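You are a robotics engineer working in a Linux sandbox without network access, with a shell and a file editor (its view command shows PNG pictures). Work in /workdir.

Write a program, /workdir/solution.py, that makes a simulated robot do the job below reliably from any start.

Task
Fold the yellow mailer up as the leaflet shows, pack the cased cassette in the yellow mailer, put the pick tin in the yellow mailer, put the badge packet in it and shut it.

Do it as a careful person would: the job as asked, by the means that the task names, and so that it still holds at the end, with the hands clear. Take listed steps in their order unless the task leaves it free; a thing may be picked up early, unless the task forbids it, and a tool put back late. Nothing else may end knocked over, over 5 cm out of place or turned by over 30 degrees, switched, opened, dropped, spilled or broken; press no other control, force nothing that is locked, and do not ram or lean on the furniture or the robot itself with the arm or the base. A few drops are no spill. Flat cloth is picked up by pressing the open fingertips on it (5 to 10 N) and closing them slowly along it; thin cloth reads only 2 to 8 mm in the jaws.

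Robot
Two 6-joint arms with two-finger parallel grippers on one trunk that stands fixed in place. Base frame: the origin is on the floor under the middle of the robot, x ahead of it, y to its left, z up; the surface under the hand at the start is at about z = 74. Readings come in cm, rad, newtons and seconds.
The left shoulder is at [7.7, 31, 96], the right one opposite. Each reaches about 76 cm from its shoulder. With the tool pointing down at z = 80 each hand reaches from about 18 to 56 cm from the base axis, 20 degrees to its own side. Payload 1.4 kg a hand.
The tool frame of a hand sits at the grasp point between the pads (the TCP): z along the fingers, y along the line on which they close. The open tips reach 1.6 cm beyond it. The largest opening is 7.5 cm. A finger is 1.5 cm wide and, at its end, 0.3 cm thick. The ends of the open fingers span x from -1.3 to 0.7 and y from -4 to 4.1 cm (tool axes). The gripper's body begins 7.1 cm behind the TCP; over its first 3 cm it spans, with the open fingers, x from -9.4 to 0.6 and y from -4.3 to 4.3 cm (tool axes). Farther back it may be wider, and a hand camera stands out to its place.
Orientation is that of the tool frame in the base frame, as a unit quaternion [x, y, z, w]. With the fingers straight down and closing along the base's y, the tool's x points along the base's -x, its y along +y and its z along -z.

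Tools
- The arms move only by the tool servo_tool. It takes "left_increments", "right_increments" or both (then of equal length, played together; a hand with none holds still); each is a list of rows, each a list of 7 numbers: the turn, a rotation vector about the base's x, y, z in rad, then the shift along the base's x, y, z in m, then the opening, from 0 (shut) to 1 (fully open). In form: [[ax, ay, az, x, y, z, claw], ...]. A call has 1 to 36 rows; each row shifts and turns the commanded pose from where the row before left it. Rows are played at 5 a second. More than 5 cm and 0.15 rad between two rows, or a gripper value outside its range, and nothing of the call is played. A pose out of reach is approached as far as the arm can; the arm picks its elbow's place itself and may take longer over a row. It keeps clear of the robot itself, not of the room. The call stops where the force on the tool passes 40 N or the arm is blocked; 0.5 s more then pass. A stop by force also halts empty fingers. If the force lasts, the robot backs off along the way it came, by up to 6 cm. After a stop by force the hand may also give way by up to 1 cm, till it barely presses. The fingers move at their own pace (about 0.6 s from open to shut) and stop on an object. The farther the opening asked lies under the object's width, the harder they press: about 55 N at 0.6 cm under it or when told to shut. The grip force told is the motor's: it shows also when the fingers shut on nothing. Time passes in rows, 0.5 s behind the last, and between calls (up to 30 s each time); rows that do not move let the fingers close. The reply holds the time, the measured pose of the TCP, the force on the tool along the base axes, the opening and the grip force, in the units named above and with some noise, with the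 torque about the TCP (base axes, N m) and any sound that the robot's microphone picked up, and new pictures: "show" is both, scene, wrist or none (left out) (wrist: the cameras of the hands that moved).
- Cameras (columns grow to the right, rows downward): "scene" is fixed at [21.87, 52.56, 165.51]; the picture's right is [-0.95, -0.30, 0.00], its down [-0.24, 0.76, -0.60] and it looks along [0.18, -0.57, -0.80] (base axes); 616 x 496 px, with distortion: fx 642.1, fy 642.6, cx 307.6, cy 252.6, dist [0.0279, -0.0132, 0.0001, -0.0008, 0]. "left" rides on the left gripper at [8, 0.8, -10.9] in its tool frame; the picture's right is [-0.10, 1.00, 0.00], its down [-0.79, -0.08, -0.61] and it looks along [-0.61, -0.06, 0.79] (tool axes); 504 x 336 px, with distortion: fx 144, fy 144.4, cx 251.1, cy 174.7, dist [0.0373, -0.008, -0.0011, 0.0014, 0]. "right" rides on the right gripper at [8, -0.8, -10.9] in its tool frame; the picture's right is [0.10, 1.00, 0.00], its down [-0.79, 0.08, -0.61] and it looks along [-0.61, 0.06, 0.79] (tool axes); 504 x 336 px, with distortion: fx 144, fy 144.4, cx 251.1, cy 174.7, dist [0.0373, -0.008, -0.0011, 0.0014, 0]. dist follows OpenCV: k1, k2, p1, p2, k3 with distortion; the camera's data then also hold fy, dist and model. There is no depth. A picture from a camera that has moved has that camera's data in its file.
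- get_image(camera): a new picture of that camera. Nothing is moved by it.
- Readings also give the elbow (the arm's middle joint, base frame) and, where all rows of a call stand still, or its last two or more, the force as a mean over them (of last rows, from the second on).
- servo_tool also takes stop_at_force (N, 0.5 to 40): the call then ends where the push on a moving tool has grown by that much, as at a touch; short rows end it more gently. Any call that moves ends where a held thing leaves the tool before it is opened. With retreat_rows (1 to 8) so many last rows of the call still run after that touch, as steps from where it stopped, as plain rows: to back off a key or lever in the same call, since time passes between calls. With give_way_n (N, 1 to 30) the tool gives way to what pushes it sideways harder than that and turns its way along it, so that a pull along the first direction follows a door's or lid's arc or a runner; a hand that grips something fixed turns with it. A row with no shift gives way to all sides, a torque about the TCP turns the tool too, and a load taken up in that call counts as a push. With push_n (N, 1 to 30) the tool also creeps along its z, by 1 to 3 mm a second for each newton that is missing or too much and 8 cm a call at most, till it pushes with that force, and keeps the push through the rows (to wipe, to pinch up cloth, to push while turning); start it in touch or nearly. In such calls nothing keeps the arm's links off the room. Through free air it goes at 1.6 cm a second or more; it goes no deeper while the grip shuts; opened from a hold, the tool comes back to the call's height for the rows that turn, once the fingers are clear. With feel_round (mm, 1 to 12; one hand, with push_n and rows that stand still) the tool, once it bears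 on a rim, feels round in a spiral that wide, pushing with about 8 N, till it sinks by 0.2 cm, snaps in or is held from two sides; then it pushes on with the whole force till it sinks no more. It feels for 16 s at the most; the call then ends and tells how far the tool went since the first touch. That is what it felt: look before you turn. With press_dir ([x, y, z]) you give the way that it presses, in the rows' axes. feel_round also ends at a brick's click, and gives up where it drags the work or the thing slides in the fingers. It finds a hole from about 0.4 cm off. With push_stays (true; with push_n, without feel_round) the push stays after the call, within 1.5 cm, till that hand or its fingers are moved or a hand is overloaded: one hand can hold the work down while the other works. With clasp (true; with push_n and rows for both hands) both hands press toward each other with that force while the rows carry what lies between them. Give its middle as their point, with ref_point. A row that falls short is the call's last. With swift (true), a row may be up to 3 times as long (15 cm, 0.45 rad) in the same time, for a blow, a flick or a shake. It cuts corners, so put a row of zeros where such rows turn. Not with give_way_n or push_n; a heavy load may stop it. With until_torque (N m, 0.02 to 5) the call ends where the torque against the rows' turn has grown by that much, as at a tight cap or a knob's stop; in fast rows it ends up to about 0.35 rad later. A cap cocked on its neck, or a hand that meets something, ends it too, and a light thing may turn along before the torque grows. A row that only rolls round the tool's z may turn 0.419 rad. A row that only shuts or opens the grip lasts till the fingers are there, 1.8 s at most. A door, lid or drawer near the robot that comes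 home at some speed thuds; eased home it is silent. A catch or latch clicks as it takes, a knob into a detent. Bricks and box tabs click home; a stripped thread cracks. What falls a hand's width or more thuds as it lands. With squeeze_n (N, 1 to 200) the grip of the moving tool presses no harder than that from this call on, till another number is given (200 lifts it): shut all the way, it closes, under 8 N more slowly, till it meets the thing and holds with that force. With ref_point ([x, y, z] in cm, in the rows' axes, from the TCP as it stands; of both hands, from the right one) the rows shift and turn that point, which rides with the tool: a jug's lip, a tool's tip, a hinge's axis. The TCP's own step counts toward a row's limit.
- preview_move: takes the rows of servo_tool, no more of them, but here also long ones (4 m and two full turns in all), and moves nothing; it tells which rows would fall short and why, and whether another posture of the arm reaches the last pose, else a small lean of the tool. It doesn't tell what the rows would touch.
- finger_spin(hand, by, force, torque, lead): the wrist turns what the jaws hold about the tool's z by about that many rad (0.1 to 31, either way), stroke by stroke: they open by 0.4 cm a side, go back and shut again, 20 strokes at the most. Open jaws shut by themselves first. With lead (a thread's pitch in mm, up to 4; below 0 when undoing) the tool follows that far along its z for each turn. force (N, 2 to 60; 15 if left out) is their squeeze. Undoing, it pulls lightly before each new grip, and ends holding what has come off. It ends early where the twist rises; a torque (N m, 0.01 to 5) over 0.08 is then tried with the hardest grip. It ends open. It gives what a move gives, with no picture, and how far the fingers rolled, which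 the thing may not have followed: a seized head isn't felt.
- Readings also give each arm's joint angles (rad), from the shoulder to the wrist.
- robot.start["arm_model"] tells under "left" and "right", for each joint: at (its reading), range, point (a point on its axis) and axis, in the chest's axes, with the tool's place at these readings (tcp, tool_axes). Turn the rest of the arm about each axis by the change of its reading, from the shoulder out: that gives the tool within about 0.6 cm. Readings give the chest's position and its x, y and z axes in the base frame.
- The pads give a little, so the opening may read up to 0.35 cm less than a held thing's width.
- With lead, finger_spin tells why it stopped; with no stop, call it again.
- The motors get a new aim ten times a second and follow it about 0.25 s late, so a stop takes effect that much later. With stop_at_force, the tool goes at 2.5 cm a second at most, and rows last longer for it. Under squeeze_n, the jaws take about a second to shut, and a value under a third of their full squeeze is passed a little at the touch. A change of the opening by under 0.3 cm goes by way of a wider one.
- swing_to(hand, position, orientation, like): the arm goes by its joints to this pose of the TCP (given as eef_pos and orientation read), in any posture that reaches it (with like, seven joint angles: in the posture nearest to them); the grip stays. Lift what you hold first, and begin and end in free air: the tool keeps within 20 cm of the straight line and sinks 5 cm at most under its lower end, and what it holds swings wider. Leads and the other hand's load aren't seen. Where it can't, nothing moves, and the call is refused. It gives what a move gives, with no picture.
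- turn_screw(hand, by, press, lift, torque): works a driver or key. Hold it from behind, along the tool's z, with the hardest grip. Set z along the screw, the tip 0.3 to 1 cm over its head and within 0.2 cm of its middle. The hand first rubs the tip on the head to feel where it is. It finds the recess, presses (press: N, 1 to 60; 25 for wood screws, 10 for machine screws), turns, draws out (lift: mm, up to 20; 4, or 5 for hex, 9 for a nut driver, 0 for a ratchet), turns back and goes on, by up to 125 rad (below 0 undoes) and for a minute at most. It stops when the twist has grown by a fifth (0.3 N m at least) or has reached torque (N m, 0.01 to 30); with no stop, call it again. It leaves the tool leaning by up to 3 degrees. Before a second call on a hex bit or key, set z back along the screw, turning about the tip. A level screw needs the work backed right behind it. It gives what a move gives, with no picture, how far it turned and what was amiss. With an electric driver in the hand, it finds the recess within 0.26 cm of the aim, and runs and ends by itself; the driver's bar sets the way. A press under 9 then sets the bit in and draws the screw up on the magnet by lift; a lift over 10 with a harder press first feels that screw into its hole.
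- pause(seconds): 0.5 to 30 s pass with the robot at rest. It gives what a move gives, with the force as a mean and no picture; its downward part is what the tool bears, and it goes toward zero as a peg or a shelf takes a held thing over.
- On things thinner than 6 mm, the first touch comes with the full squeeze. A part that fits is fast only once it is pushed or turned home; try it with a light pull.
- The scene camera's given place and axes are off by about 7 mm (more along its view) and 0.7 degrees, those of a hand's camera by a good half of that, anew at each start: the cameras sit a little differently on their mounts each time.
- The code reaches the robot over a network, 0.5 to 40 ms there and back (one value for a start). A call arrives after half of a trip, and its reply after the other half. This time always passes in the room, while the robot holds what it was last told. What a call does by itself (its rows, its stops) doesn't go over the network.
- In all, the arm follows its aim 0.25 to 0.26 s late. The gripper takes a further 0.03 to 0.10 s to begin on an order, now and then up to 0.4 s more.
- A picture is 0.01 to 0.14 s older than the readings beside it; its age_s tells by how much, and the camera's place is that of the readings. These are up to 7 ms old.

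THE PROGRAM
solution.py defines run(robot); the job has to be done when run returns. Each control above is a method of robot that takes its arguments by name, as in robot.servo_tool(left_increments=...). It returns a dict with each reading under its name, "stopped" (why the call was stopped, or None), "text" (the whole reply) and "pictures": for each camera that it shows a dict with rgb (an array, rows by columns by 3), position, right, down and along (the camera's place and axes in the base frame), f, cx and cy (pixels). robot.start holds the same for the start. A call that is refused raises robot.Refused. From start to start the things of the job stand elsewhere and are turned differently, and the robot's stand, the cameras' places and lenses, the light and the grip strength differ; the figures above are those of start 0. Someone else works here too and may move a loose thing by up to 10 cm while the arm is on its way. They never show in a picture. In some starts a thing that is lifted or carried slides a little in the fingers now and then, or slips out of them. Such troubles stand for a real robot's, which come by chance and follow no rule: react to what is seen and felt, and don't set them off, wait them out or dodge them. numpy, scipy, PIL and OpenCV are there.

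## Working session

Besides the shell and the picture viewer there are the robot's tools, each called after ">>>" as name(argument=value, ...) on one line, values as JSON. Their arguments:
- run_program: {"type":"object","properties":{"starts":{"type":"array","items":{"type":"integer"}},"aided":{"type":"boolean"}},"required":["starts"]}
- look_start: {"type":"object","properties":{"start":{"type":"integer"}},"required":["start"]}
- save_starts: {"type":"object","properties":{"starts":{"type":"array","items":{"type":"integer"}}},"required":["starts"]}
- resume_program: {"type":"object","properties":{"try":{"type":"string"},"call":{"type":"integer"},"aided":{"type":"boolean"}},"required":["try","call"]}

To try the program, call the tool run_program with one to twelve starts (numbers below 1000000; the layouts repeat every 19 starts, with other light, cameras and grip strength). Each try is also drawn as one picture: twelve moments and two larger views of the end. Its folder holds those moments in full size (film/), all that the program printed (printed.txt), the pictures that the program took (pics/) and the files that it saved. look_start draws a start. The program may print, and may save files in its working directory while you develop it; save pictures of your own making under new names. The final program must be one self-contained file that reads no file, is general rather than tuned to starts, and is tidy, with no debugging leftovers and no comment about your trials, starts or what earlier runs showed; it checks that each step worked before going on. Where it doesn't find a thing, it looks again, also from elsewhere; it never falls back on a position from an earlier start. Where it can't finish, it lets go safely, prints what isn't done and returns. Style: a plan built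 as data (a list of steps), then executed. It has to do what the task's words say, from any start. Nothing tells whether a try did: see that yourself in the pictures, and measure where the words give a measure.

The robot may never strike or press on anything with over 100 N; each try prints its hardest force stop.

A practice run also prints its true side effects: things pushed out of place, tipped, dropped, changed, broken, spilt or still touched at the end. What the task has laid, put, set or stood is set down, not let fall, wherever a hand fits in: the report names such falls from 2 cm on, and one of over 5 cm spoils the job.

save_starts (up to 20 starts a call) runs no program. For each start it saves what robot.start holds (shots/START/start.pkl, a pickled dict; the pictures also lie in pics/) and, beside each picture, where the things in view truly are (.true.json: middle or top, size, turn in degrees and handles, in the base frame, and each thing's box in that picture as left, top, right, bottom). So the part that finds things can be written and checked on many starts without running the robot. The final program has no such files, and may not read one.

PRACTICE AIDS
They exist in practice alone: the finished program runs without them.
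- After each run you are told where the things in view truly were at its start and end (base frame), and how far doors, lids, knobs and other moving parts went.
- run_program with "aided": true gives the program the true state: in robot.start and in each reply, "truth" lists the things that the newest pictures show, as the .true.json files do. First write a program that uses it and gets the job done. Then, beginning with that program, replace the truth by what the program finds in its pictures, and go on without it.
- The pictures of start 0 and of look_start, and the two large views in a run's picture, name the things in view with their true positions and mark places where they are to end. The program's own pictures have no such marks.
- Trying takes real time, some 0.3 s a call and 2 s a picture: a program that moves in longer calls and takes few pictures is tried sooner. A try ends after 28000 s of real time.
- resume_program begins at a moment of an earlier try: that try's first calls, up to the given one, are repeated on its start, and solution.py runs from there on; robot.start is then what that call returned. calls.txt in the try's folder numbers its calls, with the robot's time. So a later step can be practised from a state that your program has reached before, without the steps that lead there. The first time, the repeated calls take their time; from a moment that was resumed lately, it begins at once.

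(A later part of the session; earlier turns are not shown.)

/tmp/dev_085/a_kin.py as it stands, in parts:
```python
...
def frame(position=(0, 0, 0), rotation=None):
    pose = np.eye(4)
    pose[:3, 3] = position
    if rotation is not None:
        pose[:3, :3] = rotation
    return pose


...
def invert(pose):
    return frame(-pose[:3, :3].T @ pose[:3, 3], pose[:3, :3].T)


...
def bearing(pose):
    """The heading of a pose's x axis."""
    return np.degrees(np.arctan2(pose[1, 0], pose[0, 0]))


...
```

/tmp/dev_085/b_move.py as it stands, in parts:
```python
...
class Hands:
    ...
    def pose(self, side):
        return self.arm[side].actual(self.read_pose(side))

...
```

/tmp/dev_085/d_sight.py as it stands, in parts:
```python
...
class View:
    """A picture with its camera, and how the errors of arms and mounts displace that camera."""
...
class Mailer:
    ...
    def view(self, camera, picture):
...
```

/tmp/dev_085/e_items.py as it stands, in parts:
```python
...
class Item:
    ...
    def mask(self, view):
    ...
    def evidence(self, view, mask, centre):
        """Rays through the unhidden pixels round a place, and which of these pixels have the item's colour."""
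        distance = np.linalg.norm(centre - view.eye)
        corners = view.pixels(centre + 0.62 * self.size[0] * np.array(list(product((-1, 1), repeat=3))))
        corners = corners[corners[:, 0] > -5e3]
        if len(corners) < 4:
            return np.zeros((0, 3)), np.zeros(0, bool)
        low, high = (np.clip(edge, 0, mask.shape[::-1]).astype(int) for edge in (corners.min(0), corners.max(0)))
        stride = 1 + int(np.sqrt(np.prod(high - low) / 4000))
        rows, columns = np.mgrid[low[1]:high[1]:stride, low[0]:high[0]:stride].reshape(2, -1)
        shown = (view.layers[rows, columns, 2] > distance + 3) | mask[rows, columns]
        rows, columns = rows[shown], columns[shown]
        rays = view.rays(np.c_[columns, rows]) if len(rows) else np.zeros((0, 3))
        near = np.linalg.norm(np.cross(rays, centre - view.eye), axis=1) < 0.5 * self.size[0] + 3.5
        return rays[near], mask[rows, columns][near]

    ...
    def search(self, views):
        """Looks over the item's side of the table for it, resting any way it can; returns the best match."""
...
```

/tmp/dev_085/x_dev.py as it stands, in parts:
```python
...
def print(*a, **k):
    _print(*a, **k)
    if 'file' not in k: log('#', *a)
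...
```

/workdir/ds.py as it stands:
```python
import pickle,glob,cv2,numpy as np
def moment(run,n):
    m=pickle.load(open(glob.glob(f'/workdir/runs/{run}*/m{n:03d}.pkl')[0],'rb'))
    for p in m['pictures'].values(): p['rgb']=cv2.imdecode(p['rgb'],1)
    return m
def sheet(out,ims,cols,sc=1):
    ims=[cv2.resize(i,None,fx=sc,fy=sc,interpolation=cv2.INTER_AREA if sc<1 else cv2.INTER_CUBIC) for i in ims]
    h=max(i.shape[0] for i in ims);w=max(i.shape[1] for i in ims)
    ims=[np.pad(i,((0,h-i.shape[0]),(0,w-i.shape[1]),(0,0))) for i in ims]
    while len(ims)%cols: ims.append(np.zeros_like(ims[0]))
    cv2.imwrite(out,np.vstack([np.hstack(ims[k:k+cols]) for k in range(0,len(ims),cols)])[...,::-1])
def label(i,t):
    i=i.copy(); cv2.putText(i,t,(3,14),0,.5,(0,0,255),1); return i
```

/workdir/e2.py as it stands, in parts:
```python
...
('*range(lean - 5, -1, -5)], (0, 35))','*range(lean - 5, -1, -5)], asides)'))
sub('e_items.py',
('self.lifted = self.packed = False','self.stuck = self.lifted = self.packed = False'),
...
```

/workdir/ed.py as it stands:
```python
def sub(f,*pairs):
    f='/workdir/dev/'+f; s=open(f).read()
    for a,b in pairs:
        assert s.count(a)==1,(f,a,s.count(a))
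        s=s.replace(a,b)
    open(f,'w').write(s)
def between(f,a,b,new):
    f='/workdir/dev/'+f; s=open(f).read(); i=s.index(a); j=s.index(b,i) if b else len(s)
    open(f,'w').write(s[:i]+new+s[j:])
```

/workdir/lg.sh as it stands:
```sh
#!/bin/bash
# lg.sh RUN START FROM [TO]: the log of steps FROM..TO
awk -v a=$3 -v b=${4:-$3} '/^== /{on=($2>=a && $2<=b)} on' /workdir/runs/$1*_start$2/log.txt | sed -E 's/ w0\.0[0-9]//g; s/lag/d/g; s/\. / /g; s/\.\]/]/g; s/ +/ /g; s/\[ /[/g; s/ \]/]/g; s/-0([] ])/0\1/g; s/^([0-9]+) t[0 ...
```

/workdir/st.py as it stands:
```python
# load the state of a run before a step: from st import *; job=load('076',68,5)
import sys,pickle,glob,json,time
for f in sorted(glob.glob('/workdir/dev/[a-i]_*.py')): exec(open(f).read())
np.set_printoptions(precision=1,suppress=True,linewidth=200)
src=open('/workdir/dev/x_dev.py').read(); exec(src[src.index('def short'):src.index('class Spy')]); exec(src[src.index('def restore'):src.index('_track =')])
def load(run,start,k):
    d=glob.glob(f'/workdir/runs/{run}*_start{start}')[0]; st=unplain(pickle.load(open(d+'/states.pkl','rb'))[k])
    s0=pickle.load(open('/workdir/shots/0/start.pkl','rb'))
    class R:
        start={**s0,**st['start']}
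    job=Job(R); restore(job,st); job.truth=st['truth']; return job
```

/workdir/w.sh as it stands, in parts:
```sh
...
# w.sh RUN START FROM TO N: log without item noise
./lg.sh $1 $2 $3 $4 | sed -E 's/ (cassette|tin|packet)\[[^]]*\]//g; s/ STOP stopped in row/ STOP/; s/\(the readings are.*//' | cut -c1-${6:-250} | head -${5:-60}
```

```bash
cd /workdir; for s in 135 151 152 147; do echo "=== $s"; ./lg.sh 085 $s 23 23 | tail -22 | sed -E 's/ STOP stopped in row/ STOP/; s/\(the readings are.*//' | cut -c1-220; done
```

```text
=== 135
521 2057 L[2.8 9.6 5.3] d[0.3 -0.3 -0.2] F[2 11 -2] w5.47 M[39.6 -0.3 74.1 -89 0] cassette[43.6 1.2 77.7 91 90] tin[39 -3.6 75.1 -180 0] packet[39 2.9 75.1 1 0]
522 2058>2048 R[-0.5 -2.2 22.2] d[-0.1 -0.2 0] F[5 -2 -2] w7.28
 LOOK48 pics..187 ok 0.75/322 0.4s M[39.5 -1 73.9 -89.6] err[-0.1 -0.7 -0.6] 
526 2060>2048 R[-0.6 -2.2 17] d[0 -0.3 0.1] F[3 -3 -1] w7.27 | tuck=54
527 2062>2048 R[-0.8 -3 15.5] d[0.1 0.1 0] F[-3 5 3] w7.28 | lid=53 tuck=60
528 2062>2048 R[-0.7 -2.6 13.9] d[0 0.6 -0.2] F[1 -3 2] w7.28 | tuck=73
529 2062>2048 R[-0.7 -1.8 12.4] d[0 1.4 0] F[2 -5 2] w7.29 g2 | lid=57 tuck=90
530 2062>2048 R[-0.7 -1.2 11.9] d[0 1.7 0.1] F[2 -5 3] w7.28 g2 | tuck=100
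531 2064>2048 R[-0.7 -1.4 11.1] d[0 1.4 0.5] F[-2 0 2] w5.65 | lid=61 tuck=111
532 2064>2048 R[-0.8 -1.5 10.6] d[0.1 1.1 0.4] F[-2 2 0] w5.29 | tuck=116
533 2064>2048 R[-0.8 -1.4 10.2] d[0.1 0.3 0.1] F[0 1 1] w5.19 | tuck=120
534 2064>2048 R[-0.9 -1.7 10.3] d[0.3 0.1 -0.6] F[5 -5 2] w5.61 | tuck=113
535 2064>2048 R[-1.1 -1.3 10.2] d[0.4 -0.8 -1.4] F[4 -5 3] w5.33 g3 | lid=65 tuck=117
536 2067>2048 R[-1.2 -1.5 9.9] d[0.5 -1.4 -1.7] F[2 -2 5] w6.26 g2 | tuck=109
537 2067>2048 R[-1.4 -2.2 9.4] d[0.7 -2.6 -2.2] F[3 0 4] w7.50 | lid=70 tuck=95
538 2067>2048 R[-1.6 -3.5 7.9] d[0.9 -2.9 -2] F[1 4 7] w7.50 | lid=89 tuck=89 M[39.1 -0.2 74.1 -89 0]
539 2067>2048 R[-1.7 -3.5 7.9] d[0.9 -3.2 -3.3] F[2 6 15] w7.50
540 2070 R[-0.4 -6.8 14.1] d[-0.2 -0.1 0.5] F[1 0 -1] w7.49 M[37.4 -0.7 74.1 -89 0] tin[36.9 -4 75.1 -179 0]
541 2071 L[-14.6 11.1 6.8] d[0.6 0.1 0.1] F[1 0 -4] w5.51
542 2072>1055 R[23.2 -5.7 16.5] d[0 -0.2 0.2] F[-1 3 0] w4.02 L[-18.9 -5.5 17.3] d[0.1 -0.1 0] F[1 6 1] w3.94
 LOOK49 pics..190 ok 0.89/679 1.6s M[37.4 -1.2 73.7 -89.1] err[0 -0.5 -0.1] lid=89(90) tuck=83(88)
# ALL DONE t 768.7
=== 151
477 2057 L[2.9 9.9 5.2] d[0.1 -0.7 -0.2] F[-1 2 1] w5.51 M[40.3 -1.6 74.1 -90 0] cassette[44.3 0 77.7 89 90] packet[39.6 1.2 75.1 0 0]
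478 2058>2048 R[-0.7 -2.4 22.2] d[0.1 0 0] F[6 -6 -3] w7.25
 LOOK48 pics..177 ok 0.76/370 0.4s M[40.2 -1.4 74 -89.8] err[-0.1 0.2 0.2] 
482 2060>2048 R[-0.7 -2.2 17.1] d[0.1 -0.2 -0.1] F[0 1 0] w7.49 | tuck=53
483 2062>2048 R[-0.8 -2.8 15.4] d[0.1 0.1 -0.2] F[-1 2 2] w7.49 | lid=52 tuck=61
484 2062>2048 R[-0.7 -2.5 14] d[0 0.5 -0.6] F[0 -2 2] w7.49 | tuck=73
485 2062>2048 R[-0.7 -1.9 12.1] d[0.1 1.4 0] F[0 -3 3] w7.49 | lid=58 tuck=89
486 2062>2048 R[-0.7 -1.2 11.6] d[0.1 1.7 0.2] F[3 -6 1] w7.49 | tuck=98
487 2064>2048 R[-0.7 -1.2 11.3] d[0 1.2 0.2] F[-2 1 2] w5.60 g1 | tuck=112
488 2064>2048 R[-0.9 -1.6 10.6] d[0.2 1 0.2] F[-1 0 5] w5.28 | lid=62
489 2064>2048 R[-0.8 -1.4 10] d[0.1 0.3 0.1] F[-6 2 2] w5.15 | lid=66 tuck=118
490 2064>2048 R[-0.8 -1.6 10.3] d[0.2 -0.1 -0.7] F[1 -3 2] w5.34 g1 | tuck=114
491 2064>2048 R[-1.2 -1.4 10.1] d[0.5 -0.8 -1.4] F[5 -6 2] w5.34 g3
492 2067>2048 R[-1.4 -1.9 9.9] d[0.7 -1 -1.7] F[2 0 4] w6.08 g3 | tuck=107
493 2067>2048 R[-1.5 -2.4 9.4] d[0.7 -2.2 -2.1] F[5 -4 5] w7.47 | lid=72 tuck=96
494 2067>2048 R[-1.6 -3.4 7.7] d[0.9 -2.6 -1.6] F[1 4 8] w7.46 | lid=92 tuck=86 M[39.8 -1.5 74.1 -90 0] tin[39.2 -4.9 75.1 2 0]
495 2067>2048 R[-1.6 -3.5 7.7] d[0.9 -3.2 -2.7] F[0 5 11] w7.45
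496 2070 R[-0.6 -6.6 14.4] d[0 -0.2 0.4] F[3 -3 -2] w7.46 M[38.3 -1.9 74.1 -89 0] tin[37.9 -5.4 75.1 3 0] packet[37.6 0.9 75.1 2 0]
497 2071 L[-14 11.2 6.7] d[0 0 0.4] F[1 -1 -2] w5.53
498 2072>1055 R[22.4 -6.5 16.7] d[0.4 0 -0.1] F[-1 -1 -1] w4.03 L[-19 -6.2 17.2] d[-0.1 -0.2 0] F[1 0 -1] w3.96
 LOOK49 pics..180 ok 0.92/705 1.9s M[38.2 -1.7 73.8 -88] err[-0.1 0.2 1] lid=89(92) tuck=84(86)
# ALL DONE t 675.9
=== 152
517 2057 L[2.5 10.3 5.6] d[0.4 -1 -0.7] F[2 8 0] w5.51
518 2058>2048 R[-0.6 -2.6 22.3] d[0 0.2 -0.1] F[8 -6 -4] w7.48
 LOOK48 pics..190 ok 0.80/540 0.4s M[41.1 -1.2 73.9 -93.8] err[0.1 0.1 -0.8] 
522 2060>2048 R[-0.7 -2.5 17.6] d[0 0.1 -0.6] F[1 0 1] w7.48 | tuck=51
523 2062>2048 R[-0.8 -3 15.1] d[0.1 0.4 -0.2] F[-1 0 2] w7.48 | lid=52 tuck=66
524 2062>2048 R[-0.7 -2.5 13.9] d[0 0.9 -0.4] F[2 -3 3] w7.48 | tuck=76
525 2062>2048 R[-0.7 -1.7 12.2] d[0 1.5 -0.1] F[4 -6 1] w7.48 | lid=57 tuck=93
526 2062>2048 R[-0.7 -1 11.8] d[0.1 1.7 0.1] F[1 -5 2] w7.48 | tuck=102
527 2064>2048 R[-0.8 -1 11.4] d[0.1 1 0.1] F[-3 2 2] w5.63 | tuck=114
528 2064>2048 R[-0.8 -1.2 10.9] d[0.2 0.6 -0.1] F[-1 0 1] w5.30 | lid=60 tuck=118
529 2064>2048 R[-1 -1.6 10.3] d[0.3 0.1 -0.3] F[-1 0 2] w5.18 | lid=65
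530 2064>2048 R[-1 -1.7 10.5] d[0.3 -0.3 -1.2] F[2 -3 4] w5.34 g3 | tuck=112
531 2064>2048 R[-1.3 -1.6 10.1] d[0.6 -0.8 -1.8] F[1 -1 6] w5.53 g3 | lid=68
532 2067>2048 R[-1.3 -2.1 9.3] d[0.6 -0.8 -1.6] F[5 -6 3] w6.61 | lid=77 tuck=94
533 2067>2048 R[-1.6 -2.7 9.1] d[0.9 -1.7 -1.8] F[3 -2 4] w7.53 | lid=80
534 2067>2048 R[-1.7 -3.5 8.1] d[1 -2.1 -1.8] F[1 2 6] w7.52 | lid=92 tuck=86 M[40.4 -1.1 74.1 -93 0] tin[39.4 -4.2 75.1 176 0] packet[39.4 1.7 75.1 177 0]
535 2067>2048 R[-1.8 -3.6 8] d[1 -2.6 -3.1] F[0 5 13] w7.45
536 2070 R[-0.6 -6.4 14.5] d[-0.1 0.1 0.4] F[0 -1 -2] w7.48 M[39.3 -1.5 74.1 -92 0] tin[38.3 -4.6 75.1 177 0] packet[38.3 1.4 75.1 178 0]
537 2071 L[-14.5 11.9 7.3] d[0.4 -0.7 -0.4] F[2 -12 1] w5.50
538 2072>1055 R[23.1 -6.1 16.8] d[0.3 0.1 0.1] F[-1 1 1] w3.98 L[-18.8 -8.1 17.7] d[0.3 -0.8 -0.8] F[-1 0 -1] w3.99
 LOOK49 pics..193 ok 0.93/724 1.7s M[39.6 -1.3 73.8 -92.6] err[0.3 0.2 -0.6] lid=90(92) tuck=82(86)
# ALL DONE t 757.1
=== 147
545 2057 L[2.3 10.1 5.4] d[0.6 -0.9 -0.6] F[1 4 -1] w5.50
546 2058>2048 R[-0.2 -2.2 22.1] d[-0.4 -0.2 0.1] F[4 -4 -3] w7.50
 LOOK52 pics..201 ok 0.76/515 0.4s M[41.2 -1.7 73.8 -89.8] err[0 -0.3 -0.8] 
550 2060>2048 R[-0.3 -2.4 17.3] d[-0.4 -0.2 -0.2] F[0 2 2] w7.50 | tuck=52
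551 2062>2048 R[-0.3 -2.9 15] d[-0.4 0.1 0.3] F[-2 2 2] w7.50 | lid=54 tuck=64
552 2062>2048 R[-0.2 -2.5 14] d[-0.5 0.5 -0.2] F[2 -4 3] w7.50 | tuck=75
553 2062>2048 R[-0.2 -1.7 12.2] d[-0.5 1.2 0.3] F[1 -3 2] w7.50 | lid=58 tuck=90
554 2062>2048 R[-0.2 -1.1 11.8] d[-0.5 1.5 0.5] F[6 -8 2] w7.50 | tuck=98
555 2064>2048 R[-0.2 -1.1 11.5] d[-0.4 0.9 0.5] F[-1 -1 2] w5.61 | tuck=110
556 2064>2048 R[-0.3 -1.1 11] d[-0.4 0.3 0.2] F[-1 -2 1] w5.63 | lid=61 tuck=115
557 2064>2048 R[-0.4 -1.6 10.3] d[-0.3 -0.2 0] F[0 0 1] w5.19 g2 | lid=65
558 2064>2048 R[-0.4 -1.7 10.4] d[-0.2 -0.5 -0.8] F[5 -3 3] w5.28 g2 | tuck=111
559 2064>2048 R[-0.7 -1.7 10.2] d[0 -1 -1.5] F[2 -3 5] w5.50 g2 | lid=69 tuck=106
560 2067>2048 R[-0.7 -2.1 9.3] d[0 -0.8 -1.2] F[2 -2 5] w6.28 | lid=79 tuck=94
561 2067>2048 R[-1 -2.7 8.9] d[0.3 -1.7 -1.3] F[0 2 3] w7.53 | lid=82
562 2067>2048 R[-1.1 -3.3 8.2] d[0.4 -2.4 -1.5] F[-1 5 4] w7.53 | lid=90 tuck=88 M[40.9 -1.3 74.1 -89 0] cassette[44.6 -0.2 77.7 91 90] tin[40.1 -4.4 75.1 0 0] packet[40.1 1.7 75.1 1 0]
563 2067>2048 R[-1.2 -3.5 7.4] d[0.5 -2.9 -2.1] F[1 3 9] w7.53 | lid=97 tuck=82
564 2070 R[-0.1 -6.4 14.6] d[-0.6 -0.1 0.7] F[-4 4 -1] w7.53 M[39.9 -1.6 74.1 -88 0] cassette[43.6 -0.5 77.8 91 90] tin[39.1 -4.7 75.1 0 0] packet[39.1 1.4 75.1 1 0]
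565 2071 L[-14.4 11.6 7.4] d[0.4 -0.4 -0.6] F[1 -4 -1] w5.48
566 2072>1055 R[22.6 -7.2 16.6] d[-0.1 -0.2 0.3] F[-1 1 0] w4.01 L[-20 -6.6 18] d[0.4 -0.7 -0.8] F[0 1 0] w4.01
 LOOK53 pics..204 ok 0.96/798 1.8s M[40.1 -1.8 73.8 -89.2] err[0.2 -0.2 -1.2] lid=96(96) tuck=81(83)
# ALL DONE t 751.1
```

```bash
cd /workdir; ./lg.sh 085 134 0 18 | grep -E "cassette|^==|^#" | cut -c1-220 | tail -50; ./lg.sh 085 150 0 1 | cut -c1-200 | tail -30
```

```text
== 18 pack the cased cassette call 371 t 502
 SEARCH cased cassette pics..136 0.28 [43.6 -27.5 77.5 -0.7] size[10.9 1.7 6.9] err[-7.9 1.7 0 18.3]
 SEARCH cased cassette pics..138 0.31 [49.1 -27.7 77.5 153] size[10.9 1.7 6.9] err[-2.4 1.5 0 -8]
 SEARCH cased cassette pics..140 0.27 [43.8 -27.5 77.5 -5.7] size[10.9 1.7 6.9] err[-7.7 1.7 0 13.3]
 SEARCH cased cassette pics..142 0.34 [44.6 -24.2 77.5 137.9] size[10.9 1.7 6.9] err[-6.9 5 0 -23.1]
 SEARCH cased cassette pics..144 0.53 [51.8 -28.5 77.5 -17.2] size[10.9 1.7 6.9] err[0.3 0.7 0 1.8]
 SEARCH cased cassette pics..146 0.38 [49.7 -28.2 77.5 -21.5] size[10.9 1.7 6.9] err[-1.8 1 0 -2.5]
# Trouble (pack the cased cassette): the cased cassette is not to be seen.
# Not yet done: pack the cased cassette.
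 SEARCH cased cassette pics..151 0.22 [45.4 -27.8 77.5 13.5] size[10.9 1.7 6.9] err[-6.1 1.4 0 32.5]
 SEARCH cased cassette pics..153 0.29 [47.4 -27 77.5 147.9] size[10.9 1.7 6.9] err[-4.1 2.2 0 -13.1]
 SEARCH cased cassette pics..155 0.23 [43.5 -27.8 77.5 5.7] size[10.9 1.7 6.9] err[-8 1.4 0 24.7]
 SEARCH cased cassette pics..157 0.23 [45.8 -25.4 77.5 143.6] size[10.9 1.7 6.9] err[-5.7 3.8 0 -17.4]
 SEARCH cased cassette pics..159 0.52 [51.8 -28.4 77.5 161.6] size[10.9 1.7 6.9] err[0.3 0.8 0 0.6]
 SEARCH cased cassette pics..161 0.38 [49.9 -27.9 77.5 -28.6] size[10.9 1.7 6.9] err[-1.6 1.3 0 -9.6]
# Trouble (pack the cased cassette): the cased cassette is not to be seen.
# Not yet done: pack the cased cassette.
 SEARCH cased cassette pics..166 0.22 [45.1 -26.1 77.5 161.6] size[10.9 1.7 6.9] err[-6.4 3.1 0 0.6]
 SEARCH cased cassette pics..168 0.31 [51.4 -28.7 77.5 -21.5] size[10.9 1.7 6.9] err[-0.1 0.5 0 -2.5]
 SEARCH cased cassette pics..170 0.22 [43.6 -27.9 77.5 5.7] size[10.9 1.7 6.9] err[-7.9 1.3 0 24.7]
 SEARCH cased cassette pics..172 0.22 [44.6 -23.5 77.5 129.3] size[10.9 1.7 6.9] err[-6.9 5.7 0 -31.7]
 SEARCH cased cassette pics..174 0.53 [51.5 -28.6 77.5 160.2] size[10.9 1.7 6.9] err[0 0.6 0 -0.8]
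 SEARCH cased cassette pics..176 0.39 [48.9 -27.8 77.5 152.2] size[10.9 1.7 6.9] err[-2.6 1.4 0 -8.8]
# Trouble (pack the cased cassette): the cased cassette is not to be seen.
# Not yet done: pack the cased cassette.
 SEARCH cased cassette pics..181 0.23 [45.5 -27.7 77.5 12.9] size[10.9 1.7 6.9] err[-6 1.5 0 31.9]
 SEARCH cased cassette pics..183 0.28 [47.5 -27.4 77.5 152.3] size[10.9 1.7 6.9] err[-4 1.8 0 -8.7]
 SEARCH cased cassette pics..185 0.24 [43.5 -27.8 77.5 5.7] size[10.9 1.7 6.9] err[-8 1.4 0 24.7]
 SEARCH cased cassette pics..187 0.22 [44.5 -23.7 77.5 133] size[10.9 1.7 6.9] err[-7 5.5 0 -28]
 SEARCH cased cassette pics..189 0.52 [51.9 -28.5 77.5 162.2] size[10.9 1.7 6.9] err[0.4 0.7 0 1.2]
 SEARCH cased cassette pics..191 0.39 [49 -27.9 77.5 -28.6] size[10.9 1.7 6.9] err[-2.5 1.3 0 -9.6]
# Trouble (pack the cased cassette): the cased cassette is not to be seen.
# Not yet done: pack the cased cassette.
 SEARCH cased cassette pics..196 0.22 [45.5 -27.9 77.5 9.2] size[10.9 1.7 6.9] err[-6 1.3 0 28.2]
 SEARCH cased cassette pics..198 0.30 [47.7 -27.2 77.5 -27.9] size[10.9 1.7 6.9] err[-3.8 2 0 -8.9]
 SEARCH cased cassette pics..200 0.22 [43.3 -28.1 77.5 11.5] size[10.9 1.7 6.9] err[-8.2 1.1 0 30.5]
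 SEARCH cased cassette pics..202 0.23 [45.6 -25.3 77.5 147.3] size[10.9 1.7 6.9] err[-5.9 3.9 0 -13.7]
 SEARCH cased cassette pics..204 0.50 [51.5 -28.6 77.5 -18.6] size[10.9 1.7 6.9] err[0 0.6 0 0.4]
 SEARCH cased cassette pics..206 0.39 [49.6 -27.8 77.5 149.3] size[10.9 1.7 6.9] err[-1.9 1.4 0 -11.7]
# Trouble (pack the cased cassette): the cased cassette is not to be seen.
# Not yet done: pack the cased cassette.
 SEARCH cased cassette pics..211 0.20 [44.4 -28.1 77.5 10] size[10.9 1.7 6.9] err[-7.1 1.1 0 29]
 SEARCH cased cassette pics..213 0.29 [48.6 -27.5 77.5 -30.1] size[10.9 1.7 6.9] err[-2.9 1.7 0 -11.1]
 SEARCH cased cassette pics..215 0.22 [43.3 -27.9 77.5 5.7] size[10.9 1.7 6.9] err[-8.2 1.3 0 24.7]
 SEARCH cased cassette pics..217 0.23 [43.6 -24.6 77.5 146.5] size[10.9 1.7 6.9] err[-7.9 4.6 0 -14.5]
 SEARCH cased cassette pics..219 0.52 [51.5 -28.6 77.5 161] size[10.9 1.7 6.9] err[0 0.6 0 0]
 SEARCH cased cassette pics..221 0.37 [48.7 -27.6 77.5 146.5] size[10.9 1.7 6.9] err[-2.8 1.6 0 -14.5]
# Trouble (pack the cased cassette): the cased cassette is not to be seen.
# Not yet done: pack the cased cassette.
# FAILED at 18 pack the cased cassette t 627.6
42 2132>1055 R[15 10.8 17.3] d[-0.1 0 0] F[0 0 1] w4.02 L[-25.3 -1.2 17] d[0 0 0] F[0 -1 1] w3.98
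43 271>2238 R[15 10.8 17.3] d[-0.1 0 0] F[1 0 1] w4.02
44 271>2238 L[-25.3 -1.2 17] d[0 0 0] F[0 -1 0] w3.98
 LOOK3 pics..27 ok 0.94/329 0.6s M[27.5 -7.5 74 -106.7] err[-0.4 -0.3 0.3] 
# Not yet done: bring far things within reach.
# Trouble (bring far things within reach): there is no room round the pick tin.
48 2140>2128 R[15 10.8 17.3] d[0 0 0] F[0 0 0] w5.00
49 2140>2128 L[-25.3 -1.2 17] d[0 0 0] F[0 0 1] w4.96
50 2132>1055 R[15 10.8 17.3] d[0 0 0] F[0 0 0] w4.01 L[-25.3 -1.2 17] d[0 0 0] F[0 1 1] w3.97
51 271>2238 R[15 10.8 17.3] d[0 0 0] F[0 -1 0] w4.01
52 271>2238 L[-25.3 -1.2 17] d[0 0 0] F[-1 0 0] w3.97
 LOOK4 pics..30 ok 0.94/329 0.6s M[27.5 -7.5 74 -106.7] err[-0.4 -0.3 0.3] 
# Not yet done: bring far things within reach.
# Trouble (bring far things within reach): there is no room round the pick tin.
56 2140>2128 R[15 10.8 17.3] d[0 0 0] F[0 -1 0] w5.02
57 2140>2128 L[-25.3 -1.2 17] d[0 0 0] F[0 0 0] w4.98
58 2132>1055 R[15 10.8 17.3] d[-0.1 0 0] F[-1 0 0] w4.02 L[-25.3 -1.2 17] d[0 0 0] F[-1 0 0] w3.97
59 271>2238 R[15 10.8 17.3] d[-0.1 0 0] F[0 -1 0] w4.02
60 271>2238 L[-25.3 -1.2 17] d[0 0 0] F[-1 0 0] w3.97
 LOOK5 pics..33 ok 0.94/329 0.6s M[27.5 -7.5 74 -106.7] err[-0.4 -0.3 0.3] 
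# Not yet done: bring far things within reach.
# Trouble (bring far things within reach): there is no room round the pick tin.
64 2140>2128 R[15 10.8 17.3] d[0 0 0] F[-1 0 0] w5.03
65 2140>2128 L[-25.3 -1.2 17] d[0 0 0] F[0 -1 -1] w4.96
66 2132>1055 R[15 10.8 17.3] d[0 0 0] F[0 -1 0] w4.02 L[-25.3 -1.2 17] d[0 0 0] F[1 1 0] w3.97
67 271>2238 R[15 10.8 17.3] d[0 0 0] F[0 0 0] w4.02
68 271>2238 L[-25.3 -1.2 17] d[0 0 0] F[-1 0 1] w3.97
 LOOK6 pics..36 ok 0.94/329 0.6s M[27.5 -7.5 74 -106.7] err[-0.4 -0.3 0.3] 
# Not yet done: bring far things within reach.
# FAILED at 1 bring far things within reach t 70.3
```

```bash
cd /workdir; ls runs/085_start134/pics | sed -n 130,150p | tr '\n' ' '; ./lg.sh 085 134 0 17 | grep -E "SEARCH cased|FIT cased" | cut -c1-200; cat rl.py | head -30; cat mont.py
```

```text
167_left.png 169_scene.json 169_scene.png 170_right.json 170_right.png 171_left.json 171_left.png 182_scene.json 182_scene.png 183_right.json 183_right.png 184_left.json 184_left.png 190_scene.json 190_scene.png 191_right.json 191_right.png 192_left.json 192_left.png 204_scene.json 204_scene.png  SEARCH cased cassette pics..18 0.92 [44.1 -30.5 77.5 -174.9] size[10.9 1.7 6.9] err[0.2 0.6 0 0.1]
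 FIT cased cassette pics..19 0.76 [44.2 -30.5 77.5 -174.9] size[10.9 1.7 6.9] err[0.3 0.6 0 0.1]
 SEARCH cased cassette pics..21 0.90 [37.2 -30 77.5 0.6] size[10.9 1.7 6.9] err[0.3 0.5 0 0.6]
 FIT cased cassette pics..52 0.79 [37.1 -29.9 77.5 -0.1] size[10.9 1.7 6.9] err[0.2 0.6 0 -0.1]
 SEARCH cased cassette pics..54 0.61 [51.7 -27 77.5 165.1] size[10.9 1.7 6.9] err[0.2 2.2 0 4.1]
 SEARCH cased cassette pics..56 0.70 [52.1 -27.2 77.5 -1.4] size[10.9 1.7 6.9] err[0.6 2 0 17.6]
# replay a look of a run offline: rl.py RUN START LOOK...
import sys,pickle,glob,json
for f in sorted(glob.glob('/workdir/dev/[a-i]_*.py')): exec(open(f).read())
from ds import sheet,label
np.set_printoptions(precision=1,suppress=True,linewidth=200)
src=open('/workdir/dev/x_dev.py').read(); exec(src[src.index('def short'):src.index('class Spy')])
def picture(d,n,cam):
    p=json.load(open(f'{d}/pics/{n:03d}_{cam}.json')); p={k:np.array(v) if isinstance(v,list) else v for k,v in p.items()}
    p['rgb']=cv2.imread(f'{d}/pics/{n:03d}_{cam}.png')[...,::-1]; return p
def draw(m,v,mask=False):
    im=np.clip(v.rgb,0,255).astype(np.uint8).copy()
    if mask: im[v.layers[...,2]<400]=(im[v.layers[...,2]<400]*0.7+np.array([60,0,60])).astype(np.uint8)
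    o,p,a,free=m.outline.edges(m.panel_poses(),v.eye); sh=edge_profiles(v,p,a,free,0.3)[3]
    for q,f in zip(v.pixels(p)[sh],free[sh]): cv2.circle(im,(int(q[0]*8),int(q[1]*8)),8,(0,0,255) if f else (255,0,0),-1,cv2.LINE_AA,3)
    return im
def replay(run,start,k):
    d=glob.glob(f'/workdir/runs/{run}*_start{start}')[0]; L=unplain(pickle.load(open(d+'/looks.pkl','rb'))[k])
    st=unplain(next(iter(pickle.load(open(d+'/states.pkl','rb')).values())))
    class R: start={**L['reading'],**st['start']}
    H=Hands(R); m=Mailer(H); vars(m).update(L['mailer']); m.locked.add('base')
    for h in SIDES: H.arm[h].error=m.errors[m.columns(h)]
    off=len(glob.glob(d+'/pics/*_*.png'))
    calls=open(d+'/calls.txt').read().splitlines(); total=sum('get_image' in c for c in calls[st['call']:])
    files=sorted(int(f.split('/')[-1].split('_')[0]) for f in glob.glob(d+'/pics/*.png'))
    V=[m.view(c,picture(d,files[n-1-total],c)) for c,n in L['pics'].items()]
    A={k[14:].replace(' flap',''):t['now'] for k,t in L['truth'].items() if 'now' in t and k.startswith('yellow')}
    return m,V,L,A
if __name__=='__main__':
    ims=[]
    for k in map(int,sys.argv[3:]):
import sys,cv2,numpy as np
# usage: mont.py out cols scale files...
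out,cols,sc=sys.argv[1],int(sys.argv[2]),float(sys.argv[3]); ims=[]
for f in sys.argv[4:]:
    crop=None
    if ':' in f: f,c=f.split(':'); crop=list(map(int,c.split(',')))
    i=cv2.imread(f)
    if crop: i=i[crop[1]:crop[3],crop[0]:crop[2]]
    i=cv2.resize(i,None,fx=sc,fy=sc,interpolation=cv2.INTER_CUBIC if sc>1 else cv2.INTER_AREA)
    cv2.putText(i,f.split('/')[-1][:-4],(3,14),0,.5,(255,0,0),1); ims.append(i)
h=max(i.shape[0] for i in ims);w=max(i.shape[1] for i in ims)
ims=[np.pad(i,((0,h-i.shape[0]),(0,w-i.shape[1]),(0,0))) for i in ims]
while len(ims)%cols: ims.append(np.zeros_like(ims[0]))
cv2.imwrite(out,np.vstack([np.hstack(ims[k:k+cols]) for k in range(0,len(ims),cols)]))
```

```bash
cd /workdir; cat > t70.py <<'E'
from st import *
d='runs/085_start134'
files=sorted(glob.glob(d+'/pics/*.png'),key=lambda f:int(f.split('/')[-1].split('_')[0]))
calls=open(d+'/calls.txt').read().splitlines(); total=sum('get_image' in c for c in calls)
print(len(files),total)
def pic(n):
    f=files[n-1-total]; p=json.load(open(f[:-3]+'json')); p={k:np.array(v) if isinstance(v,list) else v for k,v in p.items()}
    p['rgb']=cv2.imread(f)[...,::-1]; return p,f
job=load('085',134,18); it=job.items['cased cassette']
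ims=[]
for n in (135,136,138,144,53,54):
    p,f=pic(n); v=View(p,np.zeros((6,1)),np.zeros(1),np.array([[0,0,-1000,1.]]))
    m=it.mask(v); im=p['rgb'][...,::-1].copy(); im2=im.copy(); im2[m]=(0,0,255)
    ims.append(cv2.resize(np.hstack([im,im2]),(1008,336 if 'scene' not in f else 406))[:336]); print(f)
cv2.imwrite('v.png',np.vstack([np.hstack(ims[k:k+2]) for k in (0,2,4)]))
E
python3 t70.py
```

```text
227 224
runs/085_start134/pics/398_scene.png
runs/085_start134/pics/399_right.png
runs/085_start134/pics/402_right.png
runs/085_start134/pics/411_right.png
runs/085_start134/pics/146_scene.png
runs/085_start134/pics/147_right.png
```

View /workdir/v.png

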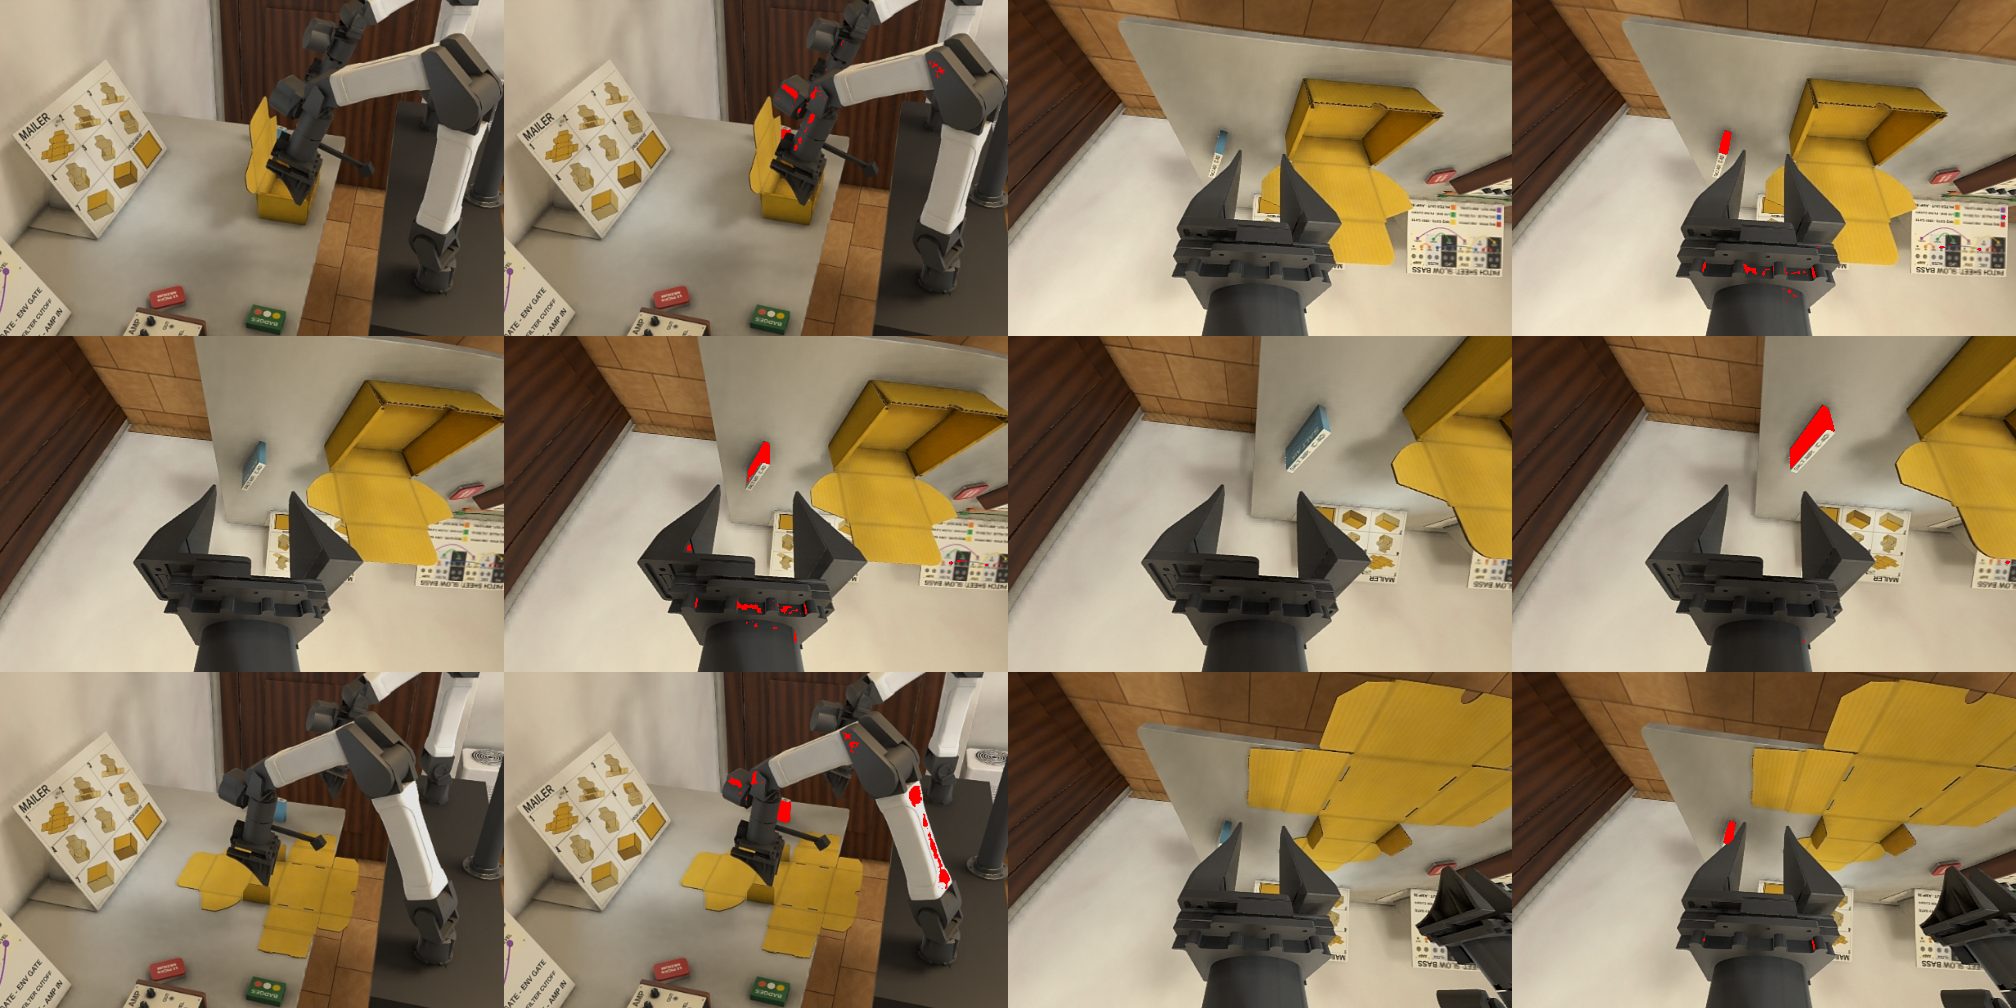

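```bash
cd /workdir; sed -n 75,150p dev/d_sight.py; grep -n "def view" -A22 dev/d_sight.py; cat runs/085_start134/pics/402_right.json | tr -d ' \n' | cut -c1-600
```

```text
        """For each pixel, how far the camera sees before the robot is in the way."""
        height, width = self.rgb.shape[:2]
        grid = (np.mgrid[:height // self.COARSE, :width // self.COARSE] + 0.5) * self.COARSE - 0.5
        rays = self.rays(np.dstack(grid[::-1]))
        clear = np.full(len(rays), 500.0)
        for *centre, radius in balls:
            centre = centre - self.eye
            distance = np.linalg.norm(centre)
            if distance > radius + 2.5:
                covered = rays @ centre > np.sqrt(distance ** 2 - radius ** 2)
                clear[covered] = np.minimum(clear[covered], distance - radius / 2)
        clear = clear.reshape(grid.shape[1:]).astype(np.float32)
        return cv2.resize(clear, (width, height), interpolation=cv2.INTER_NEAREST)

    def sample(self, pixels, layers=None):
        pixels = pixels.astype(np.float32)
        return cv2.remap(self.layers if layers is None else layers, pixels[..., 0], pixels[..., 1], cv2.INTER_LINEAR)


# ---------------------------------------------------------------- finding the mailer

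class Outline:
    """Points along the edges of all panels, and a map that tells which panel lies where in the blank."""

    SCALE, MARGIN = 10, 36
    NAMES = list(PANELS)
    GRID = np.array([[x, y, 0] for x in np.arange(-24, 25, 3) for y in np.arange(-12, 32, 2.5)], float)

    def __init__(self):
        self.map = np.full([2 * self.SCALE * self.MARGIN] * 2, 255, np.uint8)
        owner, points, tangents = [], [], []
        for index, (_, _, _, corners) in enumerate(PANELS.values()):
            corners = np.array(corners, float)
            cv2.fillPoly(self.map, [np.round((corners + self.MARGIN) * self.SCALE).astype(np.int32)], index)
            for a, b in zip(corners, np.roll(corners, -1, 0)):
                count = int(np.linalg.norm(b - a) / 0.8)
                for share in (np.arange(count) + 0.5) / max(count, 1):
                    owner.append(index)
                    points.append([*(a + share * (b - a)), CARD / 2])
                    tangents.append([*unit(b - a), 0])
        self.owner, self.points, self.tangents = np.array(owner), np.array(points), np.array(tangents)
        self.hangs_on = np.eye(len(PANELS), dtype=bool)
        for index, (parent, *_) in enumerate(PANELS.values()):
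            if parent:
                self.hangs_on[index] |= self.hangs_on[self.NAMES.index(parent)]

    def panel_at(self, xy):
        cells = np.clip(np.round((xy + self.MARGIN) * self.SCALE), 0, len(self.map) - 1).astype(int)
        return self.map[cells[..., 1], cells[..., 0]]

    def first_hit(self, poses, eye, targets):
        """The first panel on the way from the eye through each target, and how far past the target it is."""
        rotations = poses[:, :3, :3]
        origins = np.einsum("kji,kj->ki", rotations, eye - poses[:, :3, 3])[:, None]
        rays = (targets - eye) @ rotations
        share = (CARD / 2 - origins[..., 2]) / (rays[..., 2] + 1e-9)
        hit = self.panel_at(origins[..., :2] + share[..., None] * rays[..., :2]) == np.arange(len(poses))[:, None]
        share = np.where(hit & (share > 0), share, np.inf)
        return share.argmin(0), (share.min(0) - 1) * np.linalg.norm(targets - eye, axis=1)

    def edges(self, poses, eye, among=None):
        """Visible edge points: their panel, place, the way across the edge, and whether no card is behind."""
        chosen = slice(None) if among is None else among[self.owner]
        owner = self.owner[chosen]
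        rotations = poses[owner, :3, :3]
        points = np.einsum("nij,nj->ni", rotations, self.points[chosen]) + poses[owner, :3, 3]
        tangents = np.einsum("nij,nj->ni", rotations, self.tangents[chosen])
        normals = rotations[:, :, 2]
        across = np.cross(tangents, points - eye)
        broadside = np.linalg.norm(across, axis=1) / np.linalg.norm(points - eye, axis=1)
        across /= np.linalg.norm(across, axis=1, keepdims=True)
        across *= np.sign((across * np.cross(tangents, normals)).sum(1))[:, None]
        inner = points - 0.1 * across
        points = points + CARD / 2 * normals * np.clip(4 * (across * normals).sum(1), -1, 1)[:, None]
        behind, beyond = self.first_hit(poses, eye, points + 0.3 * across)
        level = (abs((poses[behind, :3, 2] * normals).sum(1)) > 0.95) & (abs(beyond) < 1.5)
190:    def view(self, camera, picture):
191-        slope = np.zeros((6, len(self.errors)))
192-        if camera in SIDES:
193-            arm = self.hands.arm[camera]
194-            tool, part = arm.sensitivity(arm.solve(self.hands.read_pose(camera))[0])
195-            part = lever(picture["position"] - tool[:3, 3]) @ part
196-            part[:, -6:] = np.kron(np.eye(2), tool[:3, :3])
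197-            slope[:, self.columns(camera)] = part
198-        else:
199-            slope[:, -6:] = np.eye(6)
200-        return View(picture, slope, self.errors, robot_balls(self.hands))
201-
202-    def covers(self, points):
203-        """Which points, given in the mailer's frame, lie under the flat blank."""
204-        return self.outline.panel_at(points[..., :2]) < 255
205-
206-    def panel_poses(self, **changed):
207-        return np.array([self.pose @ placement(name, {**self.folds, **changed}) for name in PANELS])
208-
209-    def search(self, views, radius, swing):
210-        """Finds the mailer on the table, within a radius and a turn of where it was, by the yellow in the pictures."""
211-        owner = self.outline.panel_at(Outline.GRID[:, :2])
212-        flat, owner = Outline.GRID[owner < 255], owner[owner < 255]
{"position":[23.67,-30.07,103.78],"right":[-0.0731,0.9934,-0.0891],"down":[0.5148,0.1141,0.8496],"along":[0.8542,0.0163,-0.5197],"f":144.0,"cx":251.1,"cy":174.7,"fy":144.4,"dist":[0.0373,-0.008,-0.0011,0.0014,0],"model":"radial","age_s":0.052}
```

```bash
cd /workdir; cat > t71.py <<'E'
exec(open('t70.py').read().split("ims=[]")[0])
H=job.hands
def setpose(side,pose):
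    H.reading={**H.reading,side+'_eef_pos':pose[:3,3],side+'_orientation':Rotation.from_matrix(pose[:3,:3]).as_quat(),side+'_gripper_width':4}
setpose('left',H.command['left']); setpose('right',H.command['right'])
p,_=pic(136); mount=invert(H.command['right'])@frame(p['position'],np.c_[p['right'],p['down'],p['along']])
for n in range(135,147,2):
    s,_=pic(n); p,_=pic(n+1); cam=frame(p['position'],np.c_[p['right'],p['down'],p['along']])
    t=cam@invert(mount); t[:3,:3]=Rotation.from_matrix(t[:3,:3]).as_matrix(); setpose('right',t)
    V=[job.mailer.view('scene',s),job.mailer.view('right',p)]
    print(n, round(it.search(V),2), it.pose[:3,3], round(bearing(it.pose)), '| wrist only', round(it.search(V[1:]),2), it.pose[:3,3], round(bearing(it.pose)))
E
python3 t71.py; python3 - <<'E'
exec(open('/workdir/ed.py').read())
sub('e_items.py',("""        shown = (view.layers[rows, columns, 2] > distance + 3) | mask[rows, columns]
""","""        yellow, _, clear = view.layers[rows, columns].T
        shown = (clear > distance + 3) & (yellow < 0.5) | mask[rows, columns]
"""),('"""Rays through the unhidden pixels round a place, and which of these pixels have the item\'s colour."""','"""Rays through the pixels round a place that neither robot nor card hides, and which have the item\'s colour."""'))
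E
python3 t71.py
```

```text
227 224
135 0.26 [ 45.5 -25.7  77.5] 149 | wrist only 0.51 [ 51.5 -28.1  77.5] 169
137 0.32 [ 48.8 -27.6  77.5] 153 | wrist only 0.57 [ 51.7 -28.5  77.5] -17
139 0.26 [ 43.3 -27.4  77.5] 1 | wrist only 0.41 [ 51.7 -28.7  77.5] 159
141 0.26 [ 44.3 -27.2  77.5] -7 | wrist only 0.47 [ 51.7 -28.4  77.5] -16
143 0.54 [ 51.5 -28.6  77.5] 162 | wrist only 0.81 [ 51.7 -28.5  77.5] 162
145 0.38 [ 49.3 -30.5  77.5] 102 | wrist only 0.7 [ 51.6 -28.4  77.5] 162
227 224
135 0.55 [ 51.8 -28.3  77.5] 168 | wrist only 0.51 [ 51.5 -28.1  77.5] 169
137 0.6 [ 51.6 -28.3  77.5] -19 | wrist only 0.57 [ 51.7 -28.5  77.5] -17
139 0.49 [ 51.7 -28.7  77.5] 159 | wrist only 0.41 [ 51.7 -28.7  77.5] 159
141 0.53 [ 51.6 -28.6  77.5] -18 | wrist only 0.47 [ 51.7 -28.4  77.5] -16
143 0.81 [ 51.7 -28.5  77.5] 162 | wrist only 0.81 [ 51.7 -28.5  77.5] 162
145 0.71 [ 51.6 -28.4  77.5] 162 | wrist only 0.7 [ 51.6 -28.4  77.5] 162
```

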